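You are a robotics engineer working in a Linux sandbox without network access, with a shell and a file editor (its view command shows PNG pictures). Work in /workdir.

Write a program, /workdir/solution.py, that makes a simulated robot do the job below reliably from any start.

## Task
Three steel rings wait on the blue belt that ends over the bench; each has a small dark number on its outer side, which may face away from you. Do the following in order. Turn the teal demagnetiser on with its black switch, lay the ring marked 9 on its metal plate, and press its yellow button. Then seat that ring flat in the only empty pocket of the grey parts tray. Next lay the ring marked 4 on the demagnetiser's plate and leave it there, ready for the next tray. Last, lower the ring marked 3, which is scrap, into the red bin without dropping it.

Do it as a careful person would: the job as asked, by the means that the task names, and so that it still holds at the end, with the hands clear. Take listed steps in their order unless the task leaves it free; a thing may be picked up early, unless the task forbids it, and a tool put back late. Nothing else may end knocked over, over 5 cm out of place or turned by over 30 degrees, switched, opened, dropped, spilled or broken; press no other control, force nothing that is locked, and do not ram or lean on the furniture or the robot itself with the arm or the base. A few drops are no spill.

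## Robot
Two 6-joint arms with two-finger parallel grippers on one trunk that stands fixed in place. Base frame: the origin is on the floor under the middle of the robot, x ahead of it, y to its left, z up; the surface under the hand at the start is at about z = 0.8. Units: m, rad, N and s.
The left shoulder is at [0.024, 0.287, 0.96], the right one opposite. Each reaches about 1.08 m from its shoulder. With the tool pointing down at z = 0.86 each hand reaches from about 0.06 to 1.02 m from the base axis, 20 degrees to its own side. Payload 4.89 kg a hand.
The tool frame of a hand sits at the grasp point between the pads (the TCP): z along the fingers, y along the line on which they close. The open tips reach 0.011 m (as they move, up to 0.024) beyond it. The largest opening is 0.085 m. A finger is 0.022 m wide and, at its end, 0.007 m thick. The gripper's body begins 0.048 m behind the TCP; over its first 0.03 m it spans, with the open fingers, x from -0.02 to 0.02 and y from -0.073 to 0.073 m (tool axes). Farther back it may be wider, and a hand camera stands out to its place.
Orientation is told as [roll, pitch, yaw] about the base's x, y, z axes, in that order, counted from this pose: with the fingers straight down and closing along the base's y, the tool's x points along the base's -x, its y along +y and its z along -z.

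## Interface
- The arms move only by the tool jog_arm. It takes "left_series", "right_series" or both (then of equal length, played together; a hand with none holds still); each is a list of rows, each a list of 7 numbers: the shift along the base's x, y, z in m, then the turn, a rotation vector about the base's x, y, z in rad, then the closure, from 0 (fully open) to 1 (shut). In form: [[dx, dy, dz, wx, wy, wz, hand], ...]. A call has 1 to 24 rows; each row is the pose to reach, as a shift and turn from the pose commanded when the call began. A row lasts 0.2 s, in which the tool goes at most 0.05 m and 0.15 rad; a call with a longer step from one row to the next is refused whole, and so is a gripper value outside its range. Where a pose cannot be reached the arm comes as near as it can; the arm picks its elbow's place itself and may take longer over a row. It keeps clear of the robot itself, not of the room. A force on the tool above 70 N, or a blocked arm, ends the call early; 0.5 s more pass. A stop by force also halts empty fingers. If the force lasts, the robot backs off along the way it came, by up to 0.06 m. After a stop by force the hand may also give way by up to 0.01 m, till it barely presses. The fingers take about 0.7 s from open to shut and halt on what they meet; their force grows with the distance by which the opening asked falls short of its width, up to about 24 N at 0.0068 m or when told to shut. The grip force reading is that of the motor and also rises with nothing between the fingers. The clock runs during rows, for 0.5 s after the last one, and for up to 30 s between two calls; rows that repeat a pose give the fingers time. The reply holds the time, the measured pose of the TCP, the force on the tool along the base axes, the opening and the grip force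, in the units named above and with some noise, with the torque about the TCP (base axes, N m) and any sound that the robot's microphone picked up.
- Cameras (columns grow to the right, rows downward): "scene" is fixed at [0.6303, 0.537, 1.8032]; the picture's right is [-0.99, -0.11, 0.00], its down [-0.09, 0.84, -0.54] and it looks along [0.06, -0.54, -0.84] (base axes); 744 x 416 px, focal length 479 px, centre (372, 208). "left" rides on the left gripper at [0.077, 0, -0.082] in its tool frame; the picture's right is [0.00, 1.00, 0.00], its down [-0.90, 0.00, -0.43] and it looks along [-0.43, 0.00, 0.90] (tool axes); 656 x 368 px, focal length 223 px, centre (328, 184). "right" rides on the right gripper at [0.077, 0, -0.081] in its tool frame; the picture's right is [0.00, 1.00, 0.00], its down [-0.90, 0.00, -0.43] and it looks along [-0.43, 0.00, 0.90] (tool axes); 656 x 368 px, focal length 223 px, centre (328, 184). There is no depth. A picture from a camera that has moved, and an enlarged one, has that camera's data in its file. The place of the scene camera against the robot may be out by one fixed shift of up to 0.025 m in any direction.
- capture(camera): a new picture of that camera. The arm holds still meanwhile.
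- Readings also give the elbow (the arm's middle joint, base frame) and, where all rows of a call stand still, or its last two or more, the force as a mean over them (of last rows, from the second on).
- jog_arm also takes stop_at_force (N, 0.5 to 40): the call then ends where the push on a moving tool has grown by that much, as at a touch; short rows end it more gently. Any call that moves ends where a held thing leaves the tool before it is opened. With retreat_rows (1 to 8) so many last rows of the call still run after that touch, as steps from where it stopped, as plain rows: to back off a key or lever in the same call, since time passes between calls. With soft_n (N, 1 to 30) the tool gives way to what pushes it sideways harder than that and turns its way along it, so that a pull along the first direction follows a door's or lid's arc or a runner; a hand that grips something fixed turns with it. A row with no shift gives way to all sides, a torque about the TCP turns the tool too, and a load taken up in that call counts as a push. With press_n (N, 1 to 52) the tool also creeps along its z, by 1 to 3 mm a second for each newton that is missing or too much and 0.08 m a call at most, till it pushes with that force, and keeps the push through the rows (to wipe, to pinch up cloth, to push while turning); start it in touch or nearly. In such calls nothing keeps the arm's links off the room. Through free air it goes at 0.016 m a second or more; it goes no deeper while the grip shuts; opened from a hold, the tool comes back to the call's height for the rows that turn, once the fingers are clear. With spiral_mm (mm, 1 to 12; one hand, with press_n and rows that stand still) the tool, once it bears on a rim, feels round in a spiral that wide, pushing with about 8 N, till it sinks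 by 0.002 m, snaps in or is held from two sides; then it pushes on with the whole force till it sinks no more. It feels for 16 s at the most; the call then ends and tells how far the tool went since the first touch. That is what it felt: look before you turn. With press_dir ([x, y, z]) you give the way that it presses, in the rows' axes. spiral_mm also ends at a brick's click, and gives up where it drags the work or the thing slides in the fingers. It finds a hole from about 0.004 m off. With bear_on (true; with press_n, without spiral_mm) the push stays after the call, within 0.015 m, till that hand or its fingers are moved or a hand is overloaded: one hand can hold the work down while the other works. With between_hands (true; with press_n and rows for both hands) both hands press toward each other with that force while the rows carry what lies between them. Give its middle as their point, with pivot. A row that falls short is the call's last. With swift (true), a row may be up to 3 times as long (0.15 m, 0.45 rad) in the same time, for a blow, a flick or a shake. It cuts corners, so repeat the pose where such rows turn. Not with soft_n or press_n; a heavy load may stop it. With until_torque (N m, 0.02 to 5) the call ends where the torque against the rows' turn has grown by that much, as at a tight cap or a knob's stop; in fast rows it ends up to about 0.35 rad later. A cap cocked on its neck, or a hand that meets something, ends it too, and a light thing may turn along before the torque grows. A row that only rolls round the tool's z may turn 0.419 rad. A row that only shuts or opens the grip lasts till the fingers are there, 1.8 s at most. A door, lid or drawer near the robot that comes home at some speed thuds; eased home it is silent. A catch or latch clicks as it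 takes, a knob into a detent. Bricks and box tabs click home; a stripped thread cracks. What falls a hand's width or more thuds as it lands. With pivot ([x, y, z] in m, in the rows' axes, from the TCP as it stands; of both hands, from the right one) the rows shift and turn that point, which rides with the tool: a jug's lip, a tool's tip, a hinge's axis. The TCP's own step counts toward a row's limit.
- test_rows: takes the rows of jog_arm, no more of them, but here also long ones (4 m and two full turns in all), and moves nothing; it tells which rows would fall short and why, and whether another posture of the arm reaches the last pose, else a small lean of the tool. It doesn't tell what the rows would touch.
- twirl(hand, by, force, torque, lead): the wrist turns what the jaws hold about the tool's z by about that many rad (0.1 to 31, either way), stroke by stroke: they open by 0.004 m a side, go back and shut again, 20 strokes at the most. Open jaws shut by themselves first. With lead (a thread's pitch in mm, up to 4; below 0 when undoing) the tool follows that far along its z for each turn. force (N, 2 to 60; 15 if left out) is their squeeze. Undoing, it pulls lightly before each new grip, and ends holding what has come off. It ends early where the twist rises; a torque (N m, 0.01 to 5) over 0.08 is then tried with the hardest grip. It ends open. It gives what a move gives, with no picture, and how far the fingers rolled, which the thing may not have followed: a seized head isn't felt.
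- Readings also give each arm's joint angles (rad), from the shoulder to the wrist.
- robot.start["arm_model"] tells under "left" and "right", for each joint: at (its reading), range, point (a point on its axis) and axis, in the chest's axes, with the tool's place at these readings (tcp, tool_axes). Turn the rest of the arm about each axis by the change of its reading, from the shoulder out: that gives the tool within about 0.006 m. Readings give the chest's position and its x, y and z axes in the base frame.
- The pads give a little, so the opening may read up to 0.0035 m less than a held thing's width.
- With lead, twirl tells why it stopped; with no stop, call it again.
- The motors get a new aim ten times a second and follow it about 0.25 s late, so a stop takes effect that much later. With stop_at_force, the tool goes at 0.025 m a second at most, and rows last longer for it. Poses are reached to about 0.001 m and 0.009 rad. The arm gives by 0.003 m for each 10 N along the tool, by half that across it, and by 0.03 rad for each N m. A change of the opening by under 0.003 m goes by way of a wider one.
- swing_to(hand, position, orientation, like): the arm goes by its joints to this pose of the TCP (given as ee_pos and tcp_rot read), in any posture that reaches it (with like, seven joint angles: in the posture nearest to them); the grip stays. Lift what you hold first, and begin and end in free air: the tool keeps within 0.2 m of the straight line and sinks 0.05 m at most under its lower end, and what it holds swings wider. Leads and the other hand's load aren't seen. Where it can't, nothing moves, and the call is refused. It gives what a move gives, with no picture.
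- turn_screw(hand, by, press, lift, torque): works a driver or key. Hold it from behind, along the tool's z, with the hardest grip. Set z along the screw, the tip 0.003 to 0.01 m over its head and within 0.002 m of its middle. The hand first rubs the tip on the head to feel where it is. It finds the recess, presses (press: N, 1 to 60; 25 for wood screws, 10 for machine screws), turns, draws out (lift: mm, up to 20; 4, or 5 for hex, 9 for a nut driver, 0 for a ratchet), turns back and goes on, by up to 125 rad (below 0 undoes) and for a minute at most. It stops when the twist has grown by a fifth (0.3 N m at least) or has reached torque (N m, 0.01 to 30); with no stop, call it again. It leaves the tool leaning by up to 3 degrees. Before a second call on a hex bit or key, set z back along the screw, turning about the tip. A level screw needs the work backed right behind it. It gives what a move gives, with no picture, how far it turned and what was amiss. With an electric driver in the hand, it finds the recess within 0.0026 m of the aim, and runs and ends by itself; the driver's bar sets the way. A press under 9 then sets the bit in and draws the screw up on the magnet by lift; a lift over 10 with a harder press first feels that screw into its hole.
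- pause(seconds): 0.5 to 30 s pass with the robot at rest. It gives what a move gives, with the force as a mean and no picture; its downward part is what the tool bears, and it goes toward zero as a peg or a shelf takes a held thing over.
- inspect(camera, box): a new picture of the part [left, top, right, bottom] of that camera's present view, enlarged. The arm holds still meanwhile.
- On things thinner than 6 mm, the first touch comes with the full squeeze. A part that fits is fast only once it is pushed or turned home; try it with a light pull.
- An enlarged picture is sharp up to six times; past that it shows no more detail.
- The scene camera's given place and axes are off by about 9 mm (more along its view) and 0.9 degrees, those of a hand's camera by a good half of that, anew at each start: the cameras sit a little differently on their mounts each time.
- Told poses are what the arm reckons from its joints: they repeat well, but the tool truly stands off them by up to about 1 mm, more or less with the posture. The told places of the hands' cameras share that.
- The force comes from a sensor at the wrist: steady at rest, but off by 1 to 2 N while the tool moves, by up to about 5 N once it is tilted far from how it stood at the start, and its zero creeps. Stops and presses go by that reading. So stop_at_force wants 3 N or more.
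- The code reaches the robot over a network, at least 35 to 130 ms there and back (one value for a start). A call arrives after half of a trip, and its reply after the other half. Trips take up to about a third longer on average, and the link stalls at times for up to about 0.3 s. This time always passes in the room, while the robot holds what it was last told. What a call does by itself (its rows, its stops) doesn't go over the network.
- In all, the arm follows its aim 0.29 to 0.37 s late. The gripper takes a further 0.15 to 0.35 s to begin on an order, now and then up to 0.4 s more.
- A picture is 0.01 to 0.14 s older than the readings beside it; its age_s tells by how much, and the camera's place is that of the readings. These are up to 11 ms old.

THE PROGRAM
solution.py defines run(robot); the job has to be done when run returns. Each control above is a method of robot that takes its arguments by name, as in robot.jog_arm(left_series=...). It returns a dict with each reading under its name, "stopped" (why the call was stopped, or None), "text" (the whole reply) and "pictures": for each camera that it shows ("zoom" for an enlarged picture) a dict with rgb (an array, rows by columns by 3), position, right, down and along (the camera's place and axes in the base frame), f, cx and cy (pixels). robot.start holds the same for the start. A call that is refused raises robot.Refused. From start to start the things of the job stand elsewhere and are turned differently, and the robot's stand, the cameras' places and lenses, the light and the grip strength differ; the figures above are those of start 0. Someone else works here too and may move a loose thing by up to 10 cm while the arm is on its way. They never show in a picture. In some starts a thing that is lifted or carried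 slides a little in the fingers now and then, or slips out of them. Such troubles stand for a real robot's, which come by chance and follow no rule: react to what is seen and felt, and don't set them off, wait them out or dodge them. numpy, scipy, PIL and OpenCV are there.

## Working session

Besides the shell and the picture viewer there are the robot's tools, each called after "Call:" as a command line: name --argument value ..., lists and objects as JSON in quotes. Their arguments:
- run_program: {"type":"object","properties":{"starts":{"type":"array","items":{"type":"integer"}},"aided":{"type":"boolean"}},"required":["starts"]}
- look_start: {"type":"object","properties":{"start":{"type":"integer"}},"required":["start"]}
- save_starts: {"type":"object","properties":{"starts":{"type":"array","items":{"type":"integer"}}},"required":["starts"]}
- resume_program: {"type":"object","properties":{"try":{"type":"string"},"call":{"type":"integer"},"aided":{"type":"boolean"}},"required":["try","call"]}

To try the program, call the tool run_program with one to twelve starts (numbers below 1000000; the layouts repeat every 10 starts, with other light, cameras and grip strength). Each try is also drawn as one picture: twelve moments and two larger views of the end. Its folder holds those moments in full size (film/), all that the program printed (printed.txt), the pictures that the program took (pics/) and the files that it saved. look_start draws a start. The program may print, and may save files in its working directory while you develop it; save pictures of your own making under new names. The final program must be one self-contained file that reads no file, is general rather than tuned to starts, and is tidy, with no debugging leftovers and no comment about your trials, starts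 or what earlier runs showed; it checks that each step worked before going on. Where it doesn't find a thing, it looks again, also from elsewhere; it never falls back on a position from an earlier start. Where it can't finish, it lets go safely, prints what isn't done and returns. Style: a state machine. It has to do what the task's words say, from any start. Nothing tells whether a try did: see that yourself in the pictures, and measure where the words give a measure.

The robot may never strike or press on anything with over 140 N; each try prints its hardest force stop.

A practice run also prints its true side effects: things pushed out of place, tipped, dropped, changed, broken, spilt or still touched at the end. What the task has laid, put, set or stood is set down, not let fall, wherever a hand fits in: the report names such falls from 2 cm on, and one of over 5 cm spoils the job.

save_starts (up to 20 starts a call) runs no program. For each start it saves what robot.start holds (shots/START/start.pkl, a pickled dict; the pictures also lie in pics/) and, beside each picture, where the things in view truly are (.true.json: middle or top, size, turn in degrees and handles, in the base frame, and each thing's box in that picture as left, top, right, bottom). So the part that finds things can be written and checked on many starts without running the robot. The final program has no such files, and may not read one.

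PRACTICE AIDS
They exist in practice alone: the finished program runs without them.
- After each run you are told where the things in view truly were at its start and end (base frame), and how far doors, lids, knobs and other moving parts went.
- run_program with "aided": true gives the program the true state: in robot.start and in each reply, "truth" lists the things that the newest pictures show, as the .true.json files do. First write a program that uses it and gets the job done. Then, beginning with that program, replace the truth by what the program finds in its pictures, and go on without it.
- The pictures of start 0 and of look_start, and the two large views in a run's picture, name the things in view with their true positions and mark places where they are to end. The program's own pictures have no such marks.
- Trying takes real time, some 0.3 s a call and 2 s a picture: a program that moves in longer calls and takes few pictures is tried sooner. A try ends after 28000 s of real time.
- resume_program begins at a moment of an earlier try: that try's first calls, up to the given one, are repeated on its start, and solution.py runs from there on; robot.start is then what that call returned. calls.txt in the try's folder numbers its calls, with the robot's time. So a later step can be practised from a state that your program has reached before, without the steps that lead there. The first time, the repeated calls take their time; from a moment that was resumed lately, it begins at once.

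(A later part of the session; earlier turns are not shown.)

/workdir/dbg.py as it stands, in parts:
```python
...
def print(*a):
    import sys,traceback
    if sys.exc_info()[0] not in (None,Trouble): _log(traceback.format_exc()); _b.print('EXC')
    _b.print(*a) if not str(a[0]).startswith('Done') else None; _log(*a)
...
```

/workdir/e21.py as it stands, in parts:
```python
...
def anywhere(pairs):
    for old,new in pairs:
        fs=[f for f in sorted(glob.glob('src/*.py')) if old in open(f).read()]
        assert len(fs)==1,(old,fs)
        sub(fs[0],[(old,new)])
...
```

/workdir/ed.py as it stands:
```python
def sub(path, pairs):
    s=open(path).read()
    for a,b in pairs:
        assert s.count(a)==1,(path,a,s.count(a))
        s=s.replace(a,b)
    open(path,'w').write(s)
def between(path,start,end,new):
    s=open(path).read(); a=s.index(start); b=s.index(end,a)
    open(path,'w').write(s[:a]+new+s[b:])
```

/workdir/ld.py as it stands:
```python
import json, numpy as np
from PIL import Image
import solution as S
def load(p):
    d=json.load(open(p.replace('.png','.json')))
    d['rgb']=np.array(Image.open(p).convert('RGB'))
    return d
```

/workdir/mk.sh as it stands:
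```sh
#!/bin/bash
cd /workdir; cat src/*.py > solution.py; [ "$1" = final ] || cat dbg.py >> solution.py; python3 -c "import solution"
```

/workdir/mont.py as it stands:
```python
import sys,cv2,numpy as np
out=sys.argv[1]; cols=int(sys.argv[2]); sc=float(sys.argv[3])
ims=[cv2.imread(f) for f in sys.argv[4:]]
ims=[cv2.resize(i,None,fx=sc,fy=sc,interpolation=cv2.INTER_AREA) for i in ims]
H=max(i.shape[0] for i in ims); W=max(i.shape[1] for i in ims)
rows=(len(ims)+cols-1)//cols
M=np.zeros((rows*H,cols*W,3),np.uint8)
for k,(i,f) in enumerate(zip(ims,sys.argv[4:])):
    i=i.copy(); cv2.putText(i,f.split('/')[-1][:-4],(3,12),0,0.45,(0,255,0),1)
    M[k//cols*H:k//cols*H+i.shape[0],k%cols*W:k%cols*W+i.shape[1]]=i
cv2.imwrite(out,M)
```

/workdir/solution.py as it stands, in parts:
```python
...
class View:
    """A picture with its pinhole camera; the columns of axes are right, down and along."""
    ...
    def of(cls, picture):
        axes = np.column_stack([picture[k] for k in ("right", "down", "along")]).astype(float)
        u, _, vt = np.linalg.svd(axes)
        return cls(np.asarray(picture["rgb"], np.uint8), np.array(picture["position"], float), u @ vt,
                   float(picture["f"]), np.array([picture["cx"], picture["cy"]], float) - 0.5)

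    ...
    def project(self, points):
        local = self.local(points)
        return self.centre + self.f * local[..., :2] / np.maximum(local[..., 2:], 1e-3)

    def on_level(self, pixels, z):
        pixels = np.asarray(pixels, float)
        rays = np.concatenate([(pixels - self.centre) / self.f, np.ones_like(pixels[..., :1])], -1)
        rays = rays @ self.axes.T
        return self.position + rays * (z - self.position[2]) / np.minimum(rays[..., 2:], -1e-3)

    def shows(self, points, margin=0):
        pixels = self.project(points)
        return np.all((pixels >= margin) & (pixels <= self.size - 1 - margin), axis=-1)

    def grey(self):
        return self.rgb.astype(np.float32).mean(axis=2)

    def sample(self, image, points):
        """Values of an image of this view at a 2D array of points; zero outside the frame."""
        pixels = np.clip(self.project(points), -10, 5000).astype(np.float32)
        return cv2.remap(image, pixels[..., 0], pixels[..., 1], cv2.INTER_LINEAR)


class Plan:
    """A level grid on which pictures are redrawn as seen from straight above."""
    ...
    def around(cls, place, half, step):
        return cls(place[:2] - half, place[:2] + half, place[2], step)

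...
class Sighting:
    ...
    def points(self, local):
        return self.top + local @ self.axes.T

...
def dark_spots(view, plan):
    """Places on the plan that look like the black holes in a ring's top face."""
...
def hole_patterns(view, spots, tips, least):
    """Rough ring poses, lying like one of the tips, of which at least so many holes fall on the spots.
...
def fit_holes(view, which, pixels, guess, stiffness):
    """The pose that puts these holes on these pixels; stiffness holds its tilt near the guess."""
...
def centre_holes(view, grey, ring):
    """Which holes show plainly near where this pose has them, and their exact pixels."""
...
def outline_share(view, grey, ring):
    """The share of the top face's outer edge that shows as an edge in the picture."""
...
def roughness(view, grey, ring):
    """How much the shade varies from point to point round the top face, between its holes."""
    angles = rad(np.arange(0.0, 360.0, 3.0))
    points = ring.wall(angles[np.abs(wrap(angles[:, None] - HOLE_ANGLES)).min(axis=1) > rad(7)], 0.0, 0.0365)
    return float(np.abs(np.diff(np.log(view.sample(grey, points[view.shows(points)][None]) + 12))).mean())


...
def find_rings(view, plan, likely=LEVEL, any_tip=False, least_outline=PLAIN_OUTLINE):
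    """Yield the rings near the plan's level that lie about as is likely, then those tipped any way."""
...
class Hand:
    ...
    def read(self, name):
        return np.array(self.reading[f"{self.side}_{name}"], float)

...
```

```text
Done: lay ring 4 on the plate.
Done: lower ring 3 into the bin.
The job is done.

start 724976: the program ran to its end; ended at 301 s after 193 calls; force stops 0; side effects: none; picture: runs/029_start724976/film.png
truly, at the start (base frame, m): demagnetiser switch middle [0.822, 0.28, 0.862], turned to 0.0 degrees (shut 0.0, open 60.0); steel ring middle [1.032, -0.273, 0.893], turned -2.0 degrees; demagnetiser plate top [0.82, 0.15, 0.85], turned -90.0 degrees; demagnetiser pulse button middle [0.768, 0.268, 0.856], slid to -0.0 (shut 0.0, open 0.004); third tray pocket top [0.559, 0.107, 0.805], turned -90.0 degrees; steel ring middle [0.793, -0.256, 0.893], turned 120.0 degrees; steel ring middle [0.576, -0.253, 0.893], turned 77.0 degrees; steel ring middle [0.559, 0.2, 0.818], turned -90.0 degrees; steel ring middle [0.559, 0.293, 0.818], turned -90.0 degrees; parts tray middle [0.605, 0.2, 0.809], turned -90.0 degrees; steel ring middle [0.652, 0.2, 0.818], turned -22.0 degrees; steel ring middle [0.652, 0.293, 0.818], turned -39.0 degrees; steel ring middle [0.652, 0.107, 0.818], turned -90.0 degrees; bench scale tare button middle [0.524, 0.415, 0.819], slid to -0.0 (shut 0.0, open 0.002); reject bin middle [0.331, -0.436, 0.862], turned 82.0 degrees
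truly, at the end (base frame, m): demagnetiser switch middle [0.822, 0.28, 0.862], turned to 60.0 degrees (shut 0.0, open 60.0); steel ring middle [0.558, 0.108, 0.818], turned 3.0 degrees; demagnetiser plate top [0.82, 0.15, 0.85], turned -90.0 degrees; demagnetiser pulse button middle [0.768, 0.268, 0.856], slid to -0.0 (shut 0.0, open 0.004); third tray pocket top [0.559, 0.107, 0.805], turned -90.0 degrees; steel ring middle [0.821, 0.15, 0.863], turned 121.0 degrees; steel ring middle [0.328, -0.453, 0.817], turned 95.0 degrees; reject bin top [0.331, -0.436, 0.804], turned 82.0 degrees; reject bin middle [0.331, -0.436, 0.862], turned 82.0 degrees; bench scale middle [0.61, 0.47, 0.809], turned -90.0 degrees; steel ring middle [0.559, 0.293, 0.818], turned -90.0 degrees; steel ring middle [0.652, 0.293, 0.818], turned -39.0 degrees; steel ring middle [0.559, 0.2, 0.818], turned -90.0 degrees; height gauge lever middle [0.648, -0.743, 0.938], turned to -0.0 degrees (shut 0.0, open 60.0); parts tray middle [0.605, 0.2, 0.809], turned -90.0 degrees; steel ring middle [0.652, 0.2, 0.818], turned -22.0 degrees
truly, parts that move: demagnetiser switch turns from 0 (shut) to 60 (open) degrees: 0 at the start, 0 to 60 on the way, 60 at the end; demagnetiser pulse button slides from 0 (shut) to 4 (open) mm: -0 at the start, -0 to 3.5 on the way, -0 at the end; bench scale tare button slides from 0 (shut) to 2 (open) mm: -0 at the start, -0 to -0 on the way, -0 at the end; height gauge lever turns from 0 (shut) to 60 (open) degrees: -0 at the start, -0 to -0 on the way, -0 at the end; ramp roller turns from 0 (shut) to 360 (open) degrees: 0 at the start, 0 to 0 on the way, 0 at the end; ramp roller turns from 0 (shut) to 360 (open) degrees: 0 at the start, 0 to 0 on the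 way, 0 at the end; ramp roller turns from 0 (shut) to 360 (open) degrees: 0 at the start, 0 to 0 on the way, 0 at the end; ramp roller turns from 0 (shut) to 360 (open) degrees: 0 at the start, 0 to 0 on the way, 0 at the end
Done: switch the demagnetiser on.
Done: lay ring 9 on the plate.
Done: press the yellow button.
Done: seat ring 9 in the tray.
Done: lay ring 4 on the plate.
Done: lower ring 3 into the bin.
The job is done.

start 835087: the program ran to its end; ended at 290 s after 192 calls; force stops 0; side effects: none; picture: runs/029_start835087/film.png
truly, at the start (base frame, m): demagnetiser switch middle [0.822, 0.23, 0.862], turned to 0.0 degrees (shut 0.0, open 60.0); steel ring middle [0.896, -0.308, 0.893], turned -160.0 degrees; demagnetiser plate top [0.82, 0.1, 0.85], turned -90.0 degrees; demagnetiser pulse button middle [0.768, 0.218, 0.856], slid to -0.0 (shut 0.0, open 0.004); third tray pocket top [0.559, 0.057, 0.805], turned -90.0 degrees; steel ring middle [0.693, -0.319, 0.893], turned 118.0 degrees; steel ring middle [0.569, -0.331, 0.893], turned 5.0 degrees; reject bin top [0.329, -0.126, 0.804], turned 65.0 degrees; steel ring middle [0.559, 0.243, 0.818], turned -90.0 degrees; bench scale tare button middle [0.524, 0.365, 0.819], slid to -0.0 (shut 0.0, open 0.002); reject bin middle [0.329, -0.126, 0.862], turned 65.0 degrees; steel ring middle [0.652, 0.243, 0.818], turned -39.0 degrees; steel ring middle [0.559, 0.15, 0.818], turned -90.0 degrees; steel ring middle [0.652, 0.15, 0.818], turned -22.0 degrees; parts tray middle [0.605, 0.15, 0.809], turned -90.0 degrees; bench scale middle [0.61, 0.42, 0.809], turned -90.0 degrees
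truly, at the end (base frame, m): demagnetiser switch middle [0.822, 0.23, 0.862], turned to 60.0 degrees (shut 0.0, open 60.0); steel ring middle [0.558, 0.058, 0.818], turned -161.0 degrees; demagnetiser plate top [0.82, 0.1, 0.85], turned -90.0 degrees; demagnetiser pulse button middle [0.768, 0.218, 0.856], slid to -0.0 (shut 0.0, open 0.004); third tray pocket top [0.559, 0.057, 0.805], turned -90.0 degrees; steel ring middle [0.82, 0.102, 0.863], turned 118.0 degrees; steel ring middle [0.32, -0.144, 0.817], turned 24.0 degrees; reject bin top [0.329, -0.126, 0.804], turned 65.0 degrees; bench scale tare button middle [0.524, 0.365, 0.819], slid to -0.0 (shut 0.0, open 0.002); bench scale middle [0.61, 0.42, 0.809], turned -90.0 degrees; steel ring middle [0.559, 0.243, 0.818], turned -90.0 degrees; steel ring middle [0.652, 0.243, 0.818], turned -39.0 degrees; steel ring middle [0.559, 0.15, 0.818], turned -90.0 degrees
truly, parts that move: demagnetiser switch turns from 0 (shut) to 60 (open) degrees: 0 at the start, 0 to 60 on the way, 60 at the end; demagnetiser pulse button slides from 0 (shut) to 4 (open) mm: -0 at the start, -0 to 3.4 on the way, -0 at the end; bench scale tare button slides from 0 (shut) to 2 (open) mm: -0 at the start, -0 to -0 on the way, -0 at the end; ramp roller turns from 0 (shut) to 360 (open) degrees: 0 at the start, 0 to 0 on the way, 0 at the end; ramp roller turns from 0 (shut) to 360 (open) degrees: 0 at the start, 0 to 0 on the way, 0 at the end; ramp roller turns from 0 (shut) to 360 (open) degrees: 0 at the start, 0 to 0 on the way, 0 at the end; ramp roller turns from 0 (shut) to 360 (open) degrees: 0 at the start, 0 to 0 on the way, 0 at the end; ramp roller turns from 0 (shut) to 360 (open) degrees: 0 at the start, 0 to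 0 on the way, 0 at the end
Done: switch the demagnetiser on.
Done: lay ring 9 on the plate.
Done: press the yellow button.
Done: seat ring 9 in the tray.
Done: lay ring 4 on the plate.
Done: lower ring 3 into the bin.
The job is done.

start 946198: the program ran to its end; ended at 299 s after 190 calls; force stops 0; side effects: none; picture: runs/029_start946198/film.png
truly, at the start (base frame, m): demagnetiser switch middle [0.822, 0.23, 0.862], turned to 0.0 degrees (shut 0.0, open 60.0); steel ring middle [0.957, -0.334, 0.893], turned -5.0 degrees; demagnetiser plate top [0.82, 0.1, 0.85], turned -90.0 degrees; demagnetiser pulse button middle [0.768, 0.218, 0.856], slid to -0.0 (shut 0.0, open 0.004); third tray pocket top [0.559, 0.057, 0.805], turned -90.0 degrees; steel ring middle [0.723, -0.3, 0.893], turned 9.0 degrees; steel ring middle [0.607, -0.31, 0.893], turned -20.0 degrees; reject bin top [0.35, -0.224, 0.804], turned -52.0 degrees; steel ring middle [0.559, 0.15, 0.818], turned -90.0 degrees; steel ring middle [0.559, 0.243, 0.818], turned -90.0 degrees; parts tray middle [0.605, 0.15, 0.809], turned -90.0 degrees; steel ring middle [0.652, 0.15, 0.818], turned -22.0 degrees; steel ring middle [0.652, 0.243, 0.818], turned -39.0 degrees; reject bin middle [0.35, -0.224, 0.862], turned -52.0 degrees; bench scale tare button middle [0.524, 0.365, 0.819], slid to -0.0 (shut 0.0, open 0.002); steel ring middle [0.652, 0.057, 0.818], turned -90.0 degrees
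truly, at the end (base frame, m): demagnetiser switch middle [0.822, 0.23, 0.862], turned to 60.0 degrees (shut 0.0, open 60.0); steel ring middle [0.558, 0.056, 0.818], turned -5.0 degrees; demagnetiser plate top [0.82, 0.1, 0.85], turned -90.0 degrees; demagnetiser pulse button middle [0.768, 0.218, 0.856], slid to -0.0 (shut 0.0, open 0.004); third tray pocket top [0.559, 0.057, 0.805], turned -90.0 degrees; steel ring middle [0.821, 0.1, 0.863], turned 9.0 degrees; steel ring middle [0.337, -0.211, 0.817], turned -23.0 degrees; reject bin top [0.35, -0.224, 0.804], turned -52.0 degrees; bench scale tare button middle [0.524, 0.365, 0.819], slid to -0.0 (shut 0.0, open 0.002); bench scale middle [0.61, 0.42, 0.809], turned -90.0 degrees; steel ring middle [0.559, 0.243, 0.818], turned -90.0 degrees; reject bin middle [0.35, -0.224, 0.862], turned -52.0 degrees; steel ring middle [0.652, 0.243, 0.818], turned -39.0 degrees; steel ring middle [0.559, 0.15, 0.818], turned -90.0 degrees
truly, parts that move: demagnetiser switch turns from 0 (shut) to 60 (open) degrees: 0 at the start, 0 to 60 on the way, 60 at the end; demagnetiser pulse button slides from 0 (shut) to 4 (open) mm: -0 at the start, -0 to 3.6 on the way, -0 at the end; bench scale tare button slides from 0 (shut) to 2 (open) mm: -0 at the start, -0 to -0 on the way, -0 at the end; ramp roller turns from 0 (shut) to 360 (open) degrees: 0 at the start, 0 to 0 on the way, 0 at the end; ramp roller turns from 0 (shut) to 360 (open) degrees: 0 at the start, 0 to 0 on the way, 0 at the end; ramp roller turns from 0 (shut) to 360 (open) degrees: 0 at the start, 0 to 0 on the way, 0 at the end; ramp roller turns from 0 (shut) to 360 (open) degrees: 0 at the start, 0 to 0 on the way, 0 at the end; ramp roller turns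 from 0 (shut) to 360 (open) degrees: 0 at the start, 0 to 0 on the way, 0 at the end
Done: switch the demagnetiser on.
Done: lay ring 9 on the plate.
Done: press the yellow button.
Done: seat ring 9 in the tray.
Done: lay ring 4 on the plate.
Done: lower ring 3 into the bin.
The job is done.

start 957209: the program ran to its end; ended at 307 s after 196 calls; force stops 0; side effects: none; picture: runs/029_start957209/film.png
truly, at the start (base frame, m): demagnetiser switch middle [0.872, 0.28, 0.862], turned to 0.0 degrees (shut 0.0, open 60.0); steel ring middle [0.882, -0.241, 0.893], turned 104.0 degrees; demagnetiser plate top [0.87, 0.15, 0.85], turned -90.0 degrees; demagnetiser pulse button middle [0.818, 0.268, 0.856], slid to -0.0 (shut 0.0, open 0.004); third tray pocket top [0.609, 0.107, 0.805], turned -90.0 degrees; steel ring middle [0.745, -0.26, 0.893], turned -65.0 degrees; steel ring middle [0.657, -0.26, 0.893], turned -20.0 degrees; reject bin top [0.438, -0.181, 0.804], turned -19.0 degrees; steel ring middle [0.609, 0.2, 0.818], turned -90.0 degrees; steel ring middle [0.609, 0.293, 0.818], turned -90.0 degrees; parts tray middle [0.655, 0.2, 0.809], turned -90.0 degrees; reject bin middle [0.438, -0.181, 0.862], turned -19.0 degrees; steel ring middle [0.702, 0.2, 0.818], turned -22.0 degrees; steel ring middle [0.702, 0.293, 0.818], turned -39.0 degrees; bench scale tare button middle [0.574, 0.415, 0.819], slid to -0.0 (shut 0.0, open 0.002); steel ring middle [0.702, 0.107, 0.818], turned -90.0 degrees
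truly, at the end (base frame, m): demagnetiser switch middle [0.872, 0.28, 0.862], turned to 60.0 degrees (shut 0.0, open 60.0); steel ring middle [0.609, 0.107, 0.818], turned 104.0 degrees; demagnetiser plate top [0.87, 0.15, 0.85], turned -90.0 degrees; demagnetiser pulse button middle [0.818, 0.268, 0.856], slid to -0.0 (shut 0.0, open 0.004); third tray pocket top [0.609, 0.107, 0.805], turned -90.0 degrees; steel ring middle [0.869, 0.149, 0.863], turned -65.0 degrees; steel ring middle [0.422, -0.175, 0.817], turned -20.0 degrees; reject bin top [0.438, -0.181, 0.804], turned -19.0 degrees; bench scale tare button middle [0.574, 0.415, 0.819], slid to -0.0 (shut 0.0, open 0.002); steel ring middle [0.608, 0.293, 0.818], turned -90.0 degrees; bench scale middle [0.66, 0.47, 0.809], turned -90.0 degrees; reject bin middle [0.438, -0.181, 0.862], turned -19.0 degrees; steel ring middle [0.701, 0.293, 0.818], turned -39.0 degrees; steel ring middle [0.609, 0.2, 0.818], turned -90.0 degrees; height gauge lever middle [0.698, -0.743, 0.938], turned to -0.0 degrees (shut 0.0, open 60.0); parts tray middle [0.655, 0.2, 0.809], turned -90.0 degrees
truly, parts that move: demagnetiser switch turns from 0 (shut) to 60 (open) degrees: 0 at the start, 0 to 60 on the way, 60 at the end; demagnetiser pulse button slides from 0 (shut) to 4 (open) mm: -0 at the start, -0 to 3.5 on the way, -0 at the end; bench scale tare button slides from 0 (shut) to 2 (open) mm: -0 at the start, -0 to -0 on the way, -0 at the end; height gauge lever turns from 0 (shut) to 60 (open) degrees: -0 at the start, -0 to -0 on the way, -0 at the end; ramp roller turns from 0 (shut) to 360 (open) degrees: 0 at the start, 0 to 0 on the way, 0 at the end; ramp roller turns from 0 (shut) to 360 (open) degrees: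 0 at the start, 0 to 0 on the way, 0 at the end; ramp roller turns from 0 (shut) to 360 (open) degrees: 0 at the start, 0 to 0 on the way, 0 at the end; ramp roller turns from 0 (shut) to 360 (open) degrees: 0 at the start, 0 to 0 on the way, 0 at the end
Done: switch the demagnetiser on.
find_belt_rings: the right camera's views of a ring do not agree
Done: lay ring 9 on the plate.
Done: press the yellow button.
Done: seat ring 9 in the tray.
Done: lay ring 4 on the plate.
Done: lower ring 3 into the bin.
The job is done.

start 168314: the program ran to its end; ended at 321 s after 203 calls; force stops 0; side effects: none; picture: runs/029_start168314/film.png
truly, at the start (base frame, m): demagnetiser switch middle [0.822, 0.23, 0.862], turned to 0.0 degrees (shut 0.0, open 60.0); steel ring middle [1.05, -0.312, 0.893], turned 53.0 degrees; demagnetiser plate top [0.82, 0.1, 0.85], turned -90.0 degrees; demagnetiser pulse button middle [0.768, 0.218, 0.856], slid to -0.0 (shut 0.0, open 0.004); third tray pocket top [0.559, 0.057, 0.805], turned -90.0 degrees; steel ring middle [0.78, -0.314, 0.893], turned -98.0 degrees; steel ring middle [0.561, -0.291, 0.893], turned -56.0 degrees; reject bin top [0.336, -0.42, 0.804], turned -134.0 degrees; steel ring middle [0.559, 0.15, 0.818], turned -90.0 degrees; steel ring middle [0.559, 0.243, 0.818], turned -90.0 degrees; steel ring middle [0.652, 0.15, 0.818], turned -22.0 degrees; parts tray middle [0.605, 0.15, 0.809], turned -90.0 degrees; steel ring middle [0.652, 0.243, 0.818], turned -39.0 degrees; steel ring middle [0.652, 0.057, 0.818], turned -90.0 degrees; bench scale tare button middle [0.524, 0.365, 0.819], slid to -0.0 (shut 0.0, open 0.002); bench scale middle [0.61, 0.42, 0.809], turned -90.0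 degrees
truly, at the end (base frame, m): demagnetiser switch middle [0.822, 0.23, 0.862], turned to 60.0 degrees (shut 0.0, open 60.0); steel ring middle [0.559, 0.057, 0.818], turned 73.0 degrees; demagnetiser plate top [0.82, 0.1, 0.85], turned -90.0 degrees; demagnetiser pulse button middle [0.768, 0.218, 0.856], slid to -0.0 (shut 0.0, open 0.004); third tray pocket top [0.559, 0.057, 0.805], turned -90.0 degrees; steel ring middle [0.821, 0.098, 0.863], turned -98.0 degrees; steel ring middle [0.322, -0.435, 0.817], turned -58.0 degrees; reject bin top [0.336, -0.42, 0.804], turned -134.0 degrees; reject bin middle [0.336, -0.42, 0.862], turned -134.0 degrees; bench scale middle [0.61, 0.42, 0.809], turned -90.0 degrees; steel ring middle [0.559, 0.243, 0.818], turned -90.0 degrees; steel ring middle [0.652, 0.243, 0.818], turned -39.0 degrees; steel ring middle [0.559, 0.15, 0.818], turned -90.0 degrees; spray bottle trigger middle [0.883, 0.596, 1.025], turned to -0.0 degrees (shut 0.0, open 20.0)
truly, parts that move: demagnetiser switch turns from 0 (shut) to 60 (open) degrees: 0 at the start, 0 to 60 on the way, 60 at the end; demagnetiser pulse button slides from 0 (shut) to 4 (open) mm: -0 at the start, -0 to 3.4 on the way, -0 at the end; bench scale tare button slides from 0 (shut) to 2 (open) mm: -0 at the start, -0 to -0 on the way, -0 at the end; spray bottle trigger turns from 0 (shut) to 20 (open) degrees: -0 at the start, -0 to -0 on the way, -0 at the end; ramp roller turns from 0 (shut) to 360 (open) degrees: 0 at the start, 0 to 0 on the way, 0 at the end; ramp roller turns from 0 (shut) to 360 (open) degrees: 0 at the start, 0 to 0 on the way, 0 at the end; ramp roller turns from 0 (shut) to 360 (open) degrees: 0 at the start, 0 to 0 on the way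, 0 at the end; ramp roller turns from 0 (shut) to 360 (open) degrees: 0 at the start, 0 to 0 on the way, 0 at the end
Done: switch the demagnetiser on.
find_belt_rings: the right camera's views of a ring do not agree
Done: lay ring 9 on the plate.
Done: press the yellow button.
Done: seat ring 9 in the tray.
Done: lay ring 4 on the plate.
Done: lower ring 3 into the bin.
The job is done.
```

```bash
cd /workdir && cat digits_check.py | head -50; OMP_NUM_THREADS=1 python3 digits_check.py 029; cat track.py; for s in 957209 168314 157310 268421; do echo == $s; OMP_NUM_THREADS=1 python3 track.py runs/029_start$s | cut -c1-170 | head -40; done
```

```text
import sys, glob, os, numpy as np, cv2
from multiprocessing import Pool
import solution as S
from ld import load
def one(d):
    best={}
    for p in sorted(glob.glob(d+'/pics/*_zoom.png')):
        v=load(p)
        v=v if isinstance(v,S.View) else S.View.of(v)
        c=v.on_level(v.size/2.0,0.906)
        if c[1]>-0.12 or c[0]<0.45: continue
        for r in S.find_rings(v,S.Plan.around(c,0.08,0.0007)):
            if abs(r.top[2]-0.906)>0.012: continue
            sc=S.digit_likeness(v,r); k=max(sc,key=sc.get)
            key=next((q for q in best if abs(q-r.top[0])<0.04),r.top[0])
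            if key not in best or sc[k]>best[key][0]:
                st=S.bearing(r.axes.T@(v.position-r.top))
                pts=r.wall(st+np.linspace(-1.45,1.45,232)[None,:],np.arange(0,0.026,0.0005)[:,None])
                best[key]=(sc[k],k,v.sample(v.rgb,pts))
    row=np.full((70,4*240+90,3),255,np.uint8)
    cv2.putText(row,d.split('start')[1],(2,45),0,0.55,(0,0,0),1)
    items=sorted(best.items(),key=lambda t:-t[1][0])[:4]
    for i,(x,(s,k,im)) in enumerate(sorted(items,key=lambda t:t[0])):
        row[16:68,90+240*i:322+240*i]=cv2.normalize(im,None,0,255,cv2.NORM_MINMAX)
        cv2.putText(row,f'x={x:.2f} read {k} ({s:.2f})' if s>0.76 else f'x={x:.2f} unread',(92+240*i,13),0,0.45,(200,0,0),1)
    return row
if __name__=='__main__':
    ds=sorted(glob.glob(f'runs/{sys.argv[1]}_start*'))
    with Pool(4) as P: rows=P.map(one,ds)
    cv2.imwrite('v/digits.png',np.vstack(rows)[...,::-1])
import sys, glob, numpy as np
import solution as S
from ld import load
d=sys.argv[1]
for p in sorted(glob.glob(d+'/pics/*_zoom.png')+glob.glob(d+'/pics/*_right.png')):
    v=S.View.of(load(p))
    rs=[r for r in S.find_rings(v,S.Plan((0.45,-0.42),(1.2,-0.17),0.906,0.0007)) if abs(r.top[2]-0.906)<0.02]
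    if rs: print(p.split('/')[-1],'cam',np.round(v.position,2),[(round(r.top[0],3),round(r.top[1],3),int(np.degrees(r.yaw))) for r in rs].__str__().replace('np.float64',''))
== 957209
000_right.png cam [ 0.36 -0.18  1.3 ] [((0.657), (-0.265), -20)]
051_right.png cam [ 0.84 -0.22  1.16] [((0.877), (-0.243), 103), ((0.74), (-0.261), -65), ((0.653), (-0.261), -20)]
054_zoom.png cam [ 0.58 -0.29  1.14] [((0.661), (-0.264), -20)]
056_zoom.png cam [ 0.58 -0.29  1.05] [((0.638), (-0.263), -20)]
059_zoom.png cam [ 0.62 -0.19  1.05] [((0.617), (-0.262), -20)]
061_zoom.png cam [ 0.72 -0.22  1.05] [((0.616), (-0.254), -20)]
064_zoom.png cam [ 0.67 -0.25  1.08] [((0.619), (-0.251), -20)]
067_right.png cam [ 0.85 -0.21  1.16] [((0.877), (-0.243), 103), ((0.617), (-0.258), -20), ((0.74), (-0.261), -65)]
070_zoom.png cam [ 0.55 -0.29  1.14] [((0.625), (-0.262), -20)]
072_zoom.png cam [ 0.54 -0.29  1.05] [((0.626), (-0.262), -20)]
075_zoom.png cam [ 0.58 -0.19  1.05] [((0.617), (-0.262), -20)]
077_zoom.png cam [ 0.68 -0.22  1.05] [((0.616), (-0.254), -20)]
080_zoom.png cam [ 0.64 -0.24  1.08] [((0.619), (-0.252), -20)]
083_right.png cam [ 0.85 -0.21  1.16] [((0.617), (-0.258), -20), ((0.877), (-0.243), 103), ((0.74), (-0.261), -65)]
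086_right.png cam [ 0.34 -0.17  1.21] [((0.619), (-0.263), -20), ((0.742), (-0.266), -64)]
089_zoom.png cam [ 0.51 -0.32  1.06] [((0.618), (-0.264), -20)]
090_zoom.png cam [ 0.51 -0.32  1.06] [((0.742), (-0.266), -65)]
093_zoom.png cam [ 0.9  -0.22  1.07] [((0.878), (-0.236), 103)]
097_zoom.png cam [ 0.9  -0.22  1.04] [((0.878), (-0.236), 103)]
100_zoom.png cam [ 0.9  -0.22  1.01] [((0.878), (-0.236), 103)]
174_zoom.png cam [ 0.76 -0.24  1.07] [((0.741), (-0.255), -65)]
177_zoom.png cam [ 0.76 -0.24  1.04] [((0.741), (-0.255), -65)]
180_zoom.png cam [ 0.76 -0.24  1.01] [((0.741), (-0.255), -65)]
197_right.png cam [ 0.35 -0.18  1.21] [((0.621), (-0.263), -20)]
200_zoom.png cam [ 0.57 -0.24  1.06] [((0.62), (-0.263), -20)]
203_zoom.png cam [ 0.57 -0.24  1.03] [((0.62), (-0.264), -20)]
207_zoom.png cam [ 0.57 -0.24  1.  ] [((0.62), (-0.264), -20)]
== 168314
000_right.png cam [ 0.36 -0.18  1.33] [((0.563), (-0.294), -56)]
048_right.png cam [ 0.42 -0.42  1.24] [((0.566), (-0.296), -55), ((0.781), (-0.32), -98)]
050_right.png cam [ 0.8  -0.27  1.16] [((0.559), (-0.295), -55), ((1.045), (-0.318), 52), ((0.777), (-0.319), -97)]
053_zoom.png cam [ 0.49 -0.32  1.14] [((0.567), (-0.292), -55)]
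055_zoom.png cam [ 0.49 -0.32  1.05] [((0.577), (-0.303), -56)]
058_zoom.png cam [ 0.53 -0.22  1.05] [((0.58), (-0.319), -59)]
060_zoom.png cam [ 0.63 -0.26  1.05] [((0.575), (-0.313), -59)]
063_zoom.png cam [ 0.58 -0.28  1.08] [((0.578), (-0.311), -58)]
066_right.png cam [ 0.8  -0.27  1.16] [((1.045), (-0.318), 52), ((0.777), (-0.319), -97), ((0.579), (-0.317), -59)]
069_zoom.png cam [ 0.5  -0.34  1.14] [((0.587), (-0.315), -59)]
071_zoom.png cam [ 0.5  -0.34  1.05] [((0.587), (-0.314), -59)]
074_zoom.png cam [ 0.55 -0.25  1.05] [((0.58), (-0.319), -59)]
076_zoom.png cam [ 0.65 -0.28  1.05] [((0.575), (-0.313), -59)]
079_zoom.png cam [ 0.6  -0.31  1.08] [((0.578), (-0.311), -58)]
082_right.png cam [ 0.8  -0.27  1.16] [((1.046), (-0.318), 52), ((0.578), (-0.317), -59), ((0.777), (-0.319), -97)]
085_right.png cam [ 0.8  -0.27  1.16] [((1.046), (-0.318), 52), ((0.578), (-0.317), -59), ((0.777), (-0.319), -97)]
090_zoom.png cam [ 0.69 -0.46  1.06] [((0.587), (-0.309), -59)]
091_zoom.png cam [ 0.69 -0.46  1.06] [((0.785), (-0.311), -97)]
093_zoom.png cam [ 0.69 -0.17  1.06] [((0.581), (-0.318), -59)]
094_zoom.png cam [ 0.69 -0.17  1.06] [((0.779), (-0.319), -97)]
097_zoom.png cam [ 0.88 -0.31  1.06] [((1.048), (-0.318), 52)]
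099_zoom.png cam [ 0.43 -0.23  1.06] [((0.583), (-0.318), -59)]
103_zoom.png cam [ 1.07 -0.3   1.06] [((1.047), (-0.309), 53)]
106_zoom.png cam [ 1.07 -0.3   1.04] [((1.047), (-0.31), 53)]
110_zoom.png cam [ 1.07 -0.3   1.01] [((1.047), (-0.31), 53)]
180_zoom.png cam [ 0.78 -0.27  1.06] [((0.777), (-0.316), -97)]
183_zoom.png cam [ 0.78 -0.27  1.03] [((0.777), (-0.316), -97)]
186_zoom.png cam [ 0.78 -0.27  1.  ] [((0.777), (-0.316), -97)]
203_right.png cam [ 0.25 -0.42  1.21] [((0.584), (-0.319), -58)]
206_zoom.png cam [ 0.54 -0.35  1.06] [((0.586), (-0.312), -59)]
209_zoom.png cam [ 0.54 -0.35  1.03] [((0.585), (-0.312), -59)]
213_zoom.png cam [ 0.54 -0.35  1.  ] [((0.585), (-0.312), -59)]
== 157310
000_right.png cam [ 0.38 -0.14  1.3 ] [((0.584), (-0.223), 105)]
049_right.png cam [ 0.42 -0.42  1.24] [((0.584), (-0.225), 105)]
052_right.png cam [ 0.8  -0.17  1.16] [((0.578), (-0.222), 105), ((0.741), (-0.219), 110), ((1.076), (-0.207), 82)]
054_zoom.png cam [ 0.51 -0.26  1.14] [((0.587), (-0.222), 105)]
057_zoom.png cam [ 0.51 -0.26  1.06] [((0.587), (-0.222), 105)]
059_zoom.png cam [ 0.54 -0.16  1.06] [((0.579), (-0.223), 105)]
062_zoom.png cam [ 0.64 -0.17  1.06] [((0.576), (-0.216), 105)]
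064_zoom.png cam [ 0.6  -0.21  1.09] [((0.575), (-0.217), 105)]
067_right.png cam [ 0.79 -0.17  1.16] [((0.741), (-0.22), 111), ((0.577), (-0.222), 105), ((1.076), (-0.208), 82)]
070_right.png cam [ 0.28 -0.29  1.21] [((0.583), (-0.223), 105)]
073_zoom.png cam [ 0.68 -0.33  1.06] [((0.589), (-0.219), 105)]
074_zoom.png cam [ 0.68 -0.33  1.06] [((0.752), (-0.217), 111)]
076_zoom.png cam [ 0.89 -0.32  1.06] [((0.752), (-0.215), 111)]
083_zoom.png cam [ 1.08 -0.21  1.07] [((1.075), (-0.202), 82)]
086_zoom.png cam [ 1.08 -0.21  1.04] [((1.074), (-0.202), 82)]
096_right.png cam [ 0.76 -0.25  1.19] [((1.083), (-0.21), 82), ((0.749), (-0.222), 111)]
097_zoom.png cam [ 0.76 -0.25  1.19] [((1.084), (-0.21), 82)]
098_zoom.png cam [ 0.76 -0.25  1.19] [((1.084), (-0.21), 82)]
105_zoom.png cam [ 1.07 -0.21  1.07] [((1.074), (-0.205), 82)]
108_zoom.png cam [ 1.07 -0.21  1.04] [((1.074), (-0.205), 82)]
112_zoom.png cam [ 1.07 -0.21  1.01] [((1.074), (-0.204), 82)]
182_zoom.png cam [ 0.75 -0.26  1.06] [((0.744), (-0.22), 110)]
185_zoom.png cam [ 0.75 -0.26  1.03] [((0.744), (-0.22), 110)]
188_zoom.png cam [ 0.75 -0.26  1.01] [((0.743), (-0.219), 110)]
207_right.png cam [ 0.24 -0.3   1.21] [((0.583), (-0.223), 105)]
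211_zoom.png cam [ 0.53 -0.24  1.05] [((0.588), (-0.222), 105)]
214_zoom.png cam [ 0.53 -0.24  1.03] [((0.588), (-0.221), 105)]
217_zoom.png cam [ 0.53 -0.24  1.  ] [((0.588), (-0.221), 105)]
== 268421
051_right.png cam [ 0.8  -0.26  1.16] [((0.752), (-0.341), 88), ((0.871), (-0.292), -145), ((0.649), (-0.328), -168)]
053_zoom.png cam [ 0.58 -0.35  1.14] [((0.65), (-0.326), -168)]
056_zoom.png cam [ 0.58 -0.35  1.06] [((0.65), (-0.325), -168)]
058_zoom.png cam [ 0.62 -0.26  1.06] [((0.651), (-0.327), -168)]
061_zoom.png cam [ 0.72 -0.3   1.06] [((0.648), (-0.327), -168)]
063_zoom.png cam [ 0.67 -0.32  1.09] [((0.647), (-0.329), -168)]
066_right.png cam [ 0.79 -0.27  1.16] [((0.871), (-0.292), -145), ((0.752), (-0.341), 88), ((0.649), (-0.328), -168)]
073_zoom.png cam [ 0.87 -0.28  1.06] [((0.65), (-0.327), -168)]
074_zoom.png cam [ 0.87 -0.28  1.06] [((0.752), (-0.34), 88)]
077_zoom.png cam [ 0.9  -0.43  1.06] [((0.871), (-0.291), -145)]
079_zoom.png cam [ 0.82 -0.45  1.06] [((0.75), (-0.34), 88)]
083_zoom.png cam [ 0.91 -0.31  1.06] [((0.869), (-0.292), -145)]
086_zoom.png cam [ 0.91 -0.31  1.03] [((0.869), (-0.292), -145)]
090_zoom.png cam [ 0.91 -0.31  1.  ] [((0.869), (-0.292), -145)]
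163_zoom.png cam [ 0.8  -0.3   1.05] [((0.751), (-0.342), 88)]
166_zoom.png cam [ 0.8  -0.3   1.02] [((0.751), (-0.343), 88)]
170_zoom.png cam [ 0.8  -0.3   0.99] [((0.752), (-0.343), 88)]
195_right.png cam [ 0.56 -0.33  1.19] [((0.705), (-0.305), -168)]
196_zoom.png cam [ 0.56 -0.33  1.19] [((0.705), (-0.305), -168)]
197_zoom.png cam [ 0.56 -0.33  1.19] [((0.705), (-0.305), -168)]
201_zoom.png cam [ 0.65 -0.32  1.06] [((0.706), (-0.303), -168)]
204_zoom.png cam [ 0.65 -0.32  1.03] [((0.706), (-0.302), -168)]
207_zoom.png cam [ 0.65 -0.32  1.  ] [((0.707), (-0.302), -168)]
```

View /workdir/v/digits.png

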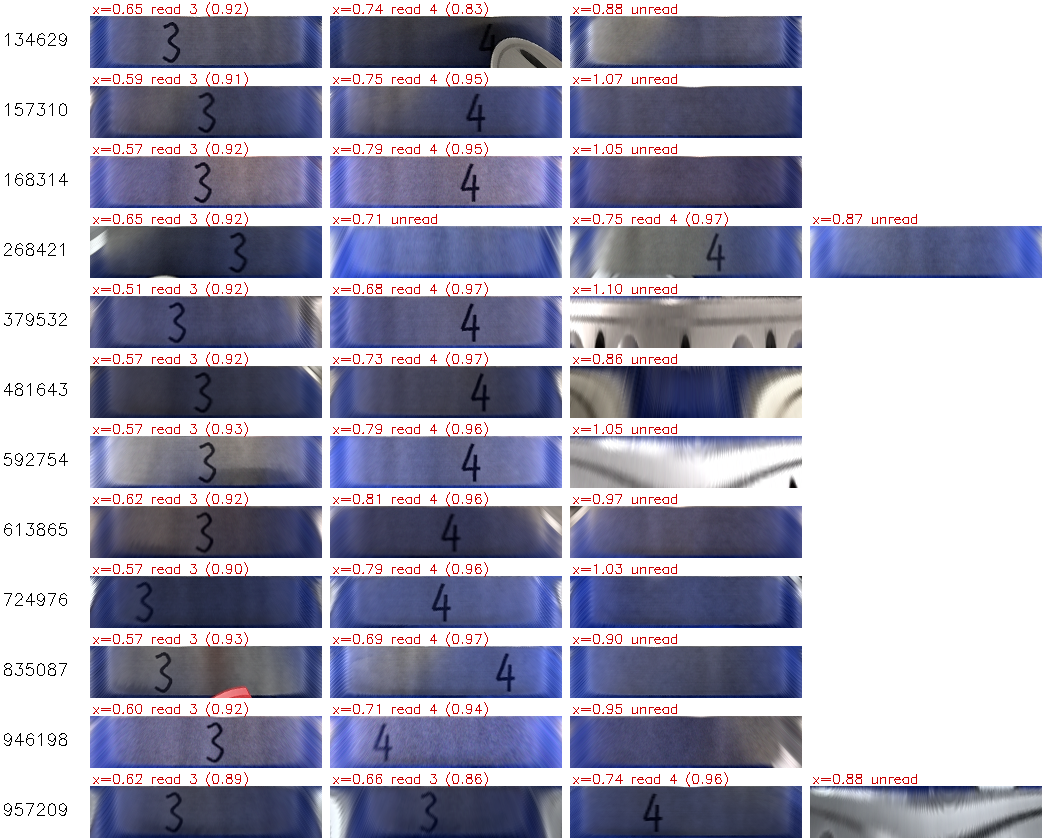

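```bash
cd /workdir && ls runs/029_start157310/pics | grep png | sed -n '/083/,/113/p' | tr '\n' ' '; sed -n 80,114p runs/029_start157310/calls.txt | tr '\n' ';'; python3 mont.py v/f157.png 2 1 $(ls runs/029_start157310/pics/{08[3-9],09[0-2],11[0-2]}_zoom.png 2>/dev/null)
```

```text
083_zoom.png 086_zoom.png 090_zoom.png 096_right.png 097_zoom.png 098_zoom.png 105_zoom.png 108_zoom.png 112_zoom.png 115_zoom.png 120_zoom.png 127_zoom.png 132_left.png 133_zoom.png 135_zoom.png 136_zoom.png 147_zoom.png 150_left.png 151_zoom.png 154_zoom.png 157_zoom.png 161_zoom.png 164_zoom.png 169_left.png 170_zoom.png 177_zoom.png 182_zoom.png 185_zoom.png 188_zoom.png 192_zoom.png 196_zoom.png 203_zoom.png 207_right.png 211_zoom.png 214_zoom.png 217_zoom.png 220_zoom.png 223_right.png 224_zoom.png 233_zoom.png 237_left.png 238_zoom.png 80 138.8 s inspect;81 144.6 s jog_arm;82 148.0 s jog_arm;83 151.0 s jog_arm;84 152.1 s jog_arm;85 152.2 s inspect;86 153.2 s jog_arm;87 155.6 s jog_arm;88 155.7 s inspect;89 156.8 s jog_arm;90 158.9 s jog_arm;91 159.1 s inspect;92 161.3 s jog_arm;93 163.7 s jog_arm;94 163.8 s inspect;95 164.9 s jog_arm;96 169.7 s jog_arm;97 171.4 s jog_arm;98 171.6 s inspect;99 173.6 s jog_arm;100 176.7 s jog_arm;101 178.1 s jog_arm;102 180.3 s jog_arm;103 182.2 s jog_arm;104 182.3 s inspect;105 183.4 s jog_arm;106 188.0 s jog_arm;107 191.2 s jog_arm;108 191.3 s capture;109 191.4 s inspect;110 193.9 s jog_arm;111 194.0 s inspect;112 194.2 s inspect;113 196.4 s jog_arm;114 198.4 s jog_arm;
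```

View /workdir/v/f157.png

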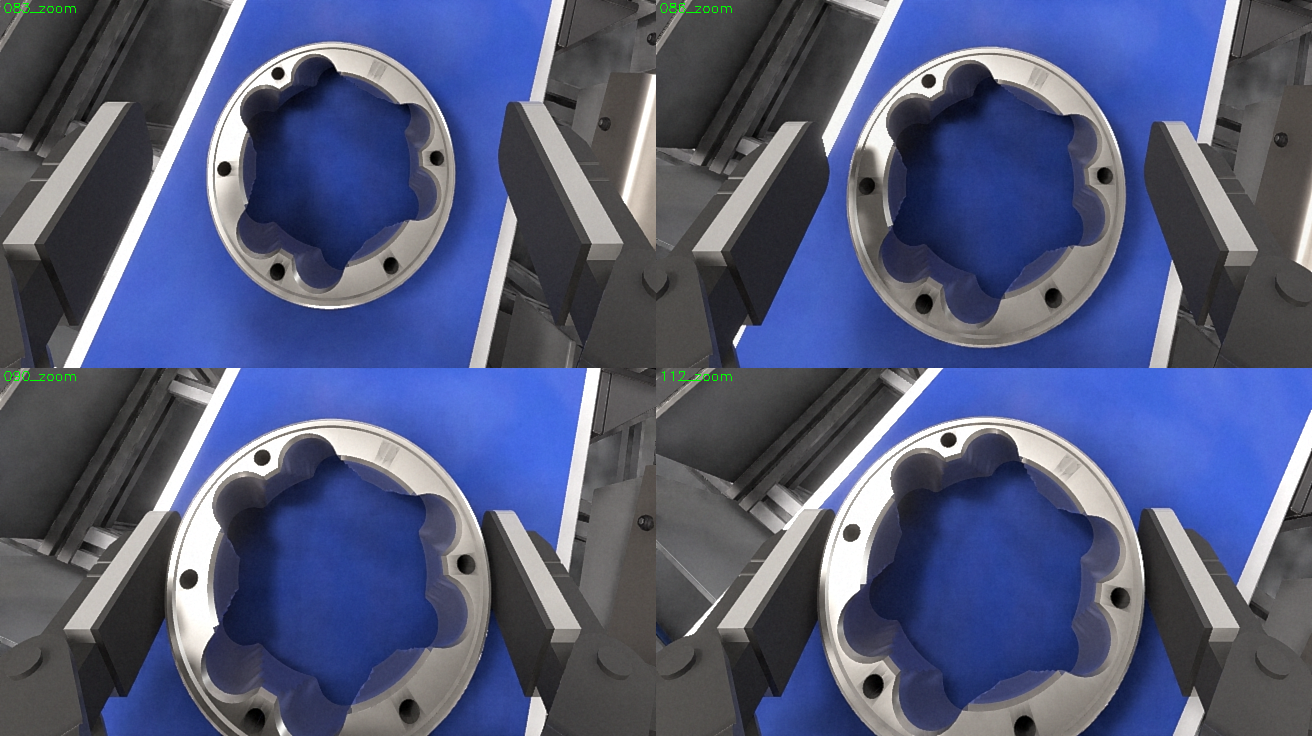

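```bash
cd /workdir && python3 - <<'E'
import solution as S,numpy as np,itertools
from ld import load
v0=S.View.of(load('runs/029_start157310/pics/086_zoom.png'))
r0=next(S.find_rings(v0,S.Plan.around(np.array([1.074,-0.202,0.906]),0.065,0.0007),S.LEVEL,True,0.35))
v=S.View.of(load('runs/029_start157310/pics/090_zoom.png')); g=v.grey()
plan=S.Plan.around(r0.top,0.065,0.0007)
spots=S.dark_spots(v,plan); print(len(spots),'spots; nearest to holes',[round(1000*np.linalg.norm(spots[:,:2]-h[:2],axis=1).min(),1) for h in r0.points(S.HOLES)])
print([ (r.top.round(4),round(np.degrees(r.tilt),1)) for r in S.find_rings(v,plan,r0.axes,True,0.35)], r0.top)
for rough,which,pix in itertools.islice(S.hole_patterns(v,spots,[r0.axes],4),4):
    ring,miss=S.fit_holes(v,which,pix,rough,0.004); print(which,miss,ring.top.round(4))
    for _ in range(3):
        w,p=S.centre_holes(v,g,ring)
        if len(w)<4: print('few',w); break
        ring,miss=S.fit_holes(v,w,p,ring,0.002); print('  ',w,round(miss*1000,2),np.degrees(ring.tilt).round(1),S.outline_share(v,g,ring),S.roughness(v,g,ring))
E
```

```text
14 spots; nearest to holes [np.float64(0.5), np.float64(0.2), np.float64(1.2), np.float64(0.8), np.float64(0.9)]
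[] [ 1.0744307  -0.20241712  0.90711326]
[0 1 2 3 4] 0.00047535228463410666 [ 1.0746 -0.2019  0.9064]
few [0, 1, 4]
[0 1 3 4] 0.00022113365218640935 [ 1.0746 -0.2022  0.9065]
few [1, 3, 4]
[0 1 2 3] 0.0002994592156403032 [ 1.0744 -0.2015  0.9069]
few [0, 3]
[0 1 2 4] 0.00018636505810472478 [ 1.0749 -0.2018  0.9063]
few [1, 2, 4]
```

```bash
cd /workdir && cat > an37.py <<'E'
import solution as S,numpy as np,itertools,glob,sys
from ld import load
from multiprocessing import Pool
def metrics(view,grey,ring):
    span=np.linspace(-0.004,0.004,33); patch=np.stack([*np.meshgrid(span,span),np.zeros((33,33))],-1); radius=np.linalg.norm(patch,axis=-1); out=[]
    for hole in S.HOLES:
        points=ring.points(hole+patch)
        if not view.shows(points[::32,::32]).all(): out.append((np.nan,np.nan)); continue
        values=view.sample(grey,points); core=np.percentile(values[radius<0.002],20); rim=np.percentile(values[(radius>0.0028)&(radius<0.0038)],35)
        w=np.clip((rim-values)/max(rim-core,1e-3)*2.5-1,0,1)*(radius<0.0034)
        out.append(((rim-core)/(rim+12),w.sum()*(span[1]-span[0])**2/(np.pi*S.HOLE_R**2)))
    return np.array(out)
v=S.View.of(load('runs/029_start157310/pics/090_zoom.png')); g=v.grey()
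v0=S.View.of(load('runs/029_start157310/pics/086_zoom.png'))
r0=next(S.find_rings(v0,S.Plan.around(np.array([1.074,-0.202,0.906]),0.065,0.0007),S.LEVEL,True,0.35))
spots=S.dark_spots(v,S.Plan.around(r0.top,0.065,0.0007))
for rough,which,pix in itertools.islice(S.hole_patterns(v,spots,[r0.axes],4),2):
    ring,miss=S.fit_holes(v,which,pix,rough,0.004); print(metrics(v,g,ring).round(2).tolist(), v.project(ring.points(S.HOLES)).round().tolist())
    for _ in range(3):
        w,p=S.centre_holes(v,g,ring); print(' ',w)
        if len(w)<4: break
        ring,miss=S.fit_holes(v,w,p,ring,0.002); print('  ',miss,np.degrees(ring.tilt))
E
python3 an37.py
```

```text
[[0.79, 1.02], [0.79, 1.02], [nan, nan], [nan, nan], [0.89, 0.9]] [[260.0, 89.0], [189.0, 210.0], [255.0, 348.0], [407.0, 339.0], [463.0, 194.0]]
  [0, 1, 4]
[[nan, nan], [0.89, 0.92], [0.09, 1.28], [0.79, 1.0], [0.79, 1.0]] [[408.0, 339.0], [463.0, 194.0], [386.0, 83.0], [261.0, 89.0], [188.0, 211.0]]
  [1, 3, 4]
```

```bash
cd /workdir && cat > e41.py <<'E'
exec(open('e21.py').read().split("anywhere([")[0])
anywhere([("if not view.shows(points[::32, ::32]).all():","if not view.shows(points[radius < 0.0038]).all():")])
E
python3 e41.py && ./mk.sh final && cp solution_025.py sol025.py && cat > an38.py <<'E'
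import glob,sys,numpy as np,collections
import solution as S, sol025 as O
from ld import load
from multiprocessing import Pool
def work(f):
    p=load(f); v=S.View.of(p)
    if v.f<260: return None
    res=[]
    for M in (O,S):
        got=[]
        for z in (0.906,0.85,v.position[2]-0.09):
            c=v.on_level(v.size/2,z)
            if got or c[2]>v.position[2]-0.05: continue
            got=[r for r in M.find_rings(M.View.of(p),M.Plan.around(c,0.075,0.0007),M.LEVEL,True,0.35)]
        res.append([(r.top,r.tilt) for r in got])
    return f,res
if __name__=='__main__':
    fs=sorted(glob.glob('runs/029_start*/pics/*_zoom.png')+glob.glob('runs/024_start*[0246]/pics/*_zoom.png'))
    n=0; D=[]
    for out in Pool(2).map(work,fs,4):
        if out is None: continue
        f,(a,b)=out
        for top,t in a:
            e=min([np.linalg.norm(top-q) for q,_ in b]+[9]); D.append(e)
            if e>0.0015: print('changed/lost',f[5:],top.round(3),round(e,4))
        for top,t in b:
            if min([np.linalg.norm(top-q) for q,_ in a]+[9])>0.004: print('gained',f[5:],top.round(3),round(np.degrees(t),1))
    print(len(D),np.percentile(D,[50,95,99]))
E
time OMP_NUM_THREADS=1 python3 an38.py
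```

```text
gained 029_start157310/pics/090_zoom.png [ 1.074 -0.202  0.907] 0.6
753 [0. 0. 0.]
real	1m8.050s
user	2m7.198s
sys	0m2.728s
```

```bash
cd /workdir && cp solution.py solution_030.py && rm -rf src_030 && cp -r src src_030 && md5sum solution.py && grep -n "#" solution.py | grep -v "# ----" ; grep -n "open(\|import " solution.py; awk 'length>116' solution.py
```

```text
fb4215347993ed9f77da5a745f3b9417  solution.py
17:# Nominal heights of the work place; the cameras and the touch refine them.
25:# Shapes of the things.
33:# The gripper.
187:# Glare can wash out much of a ring's edge, so a faint outline will do where a ring is expected.
338:        # Light from below may shine through one hole and shift its dark part.
347:    # Four holes fit more than one pose: it has to lie as supposed, with no hole where the ring has none.
396:# Pen strokes of upright hand-written digits, in mm to the right and downward.
944:# Corners of the open gripper in the tool frame, from the fingertips back to the camera and the wrist.
6:import itertools
7:from dataclasses import dataclass, field
9:import cv2
10:import numpy as np
11:from scipy import ndimage, optimize, spatial
12:from scipy.spatial.transform import Rotation
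```

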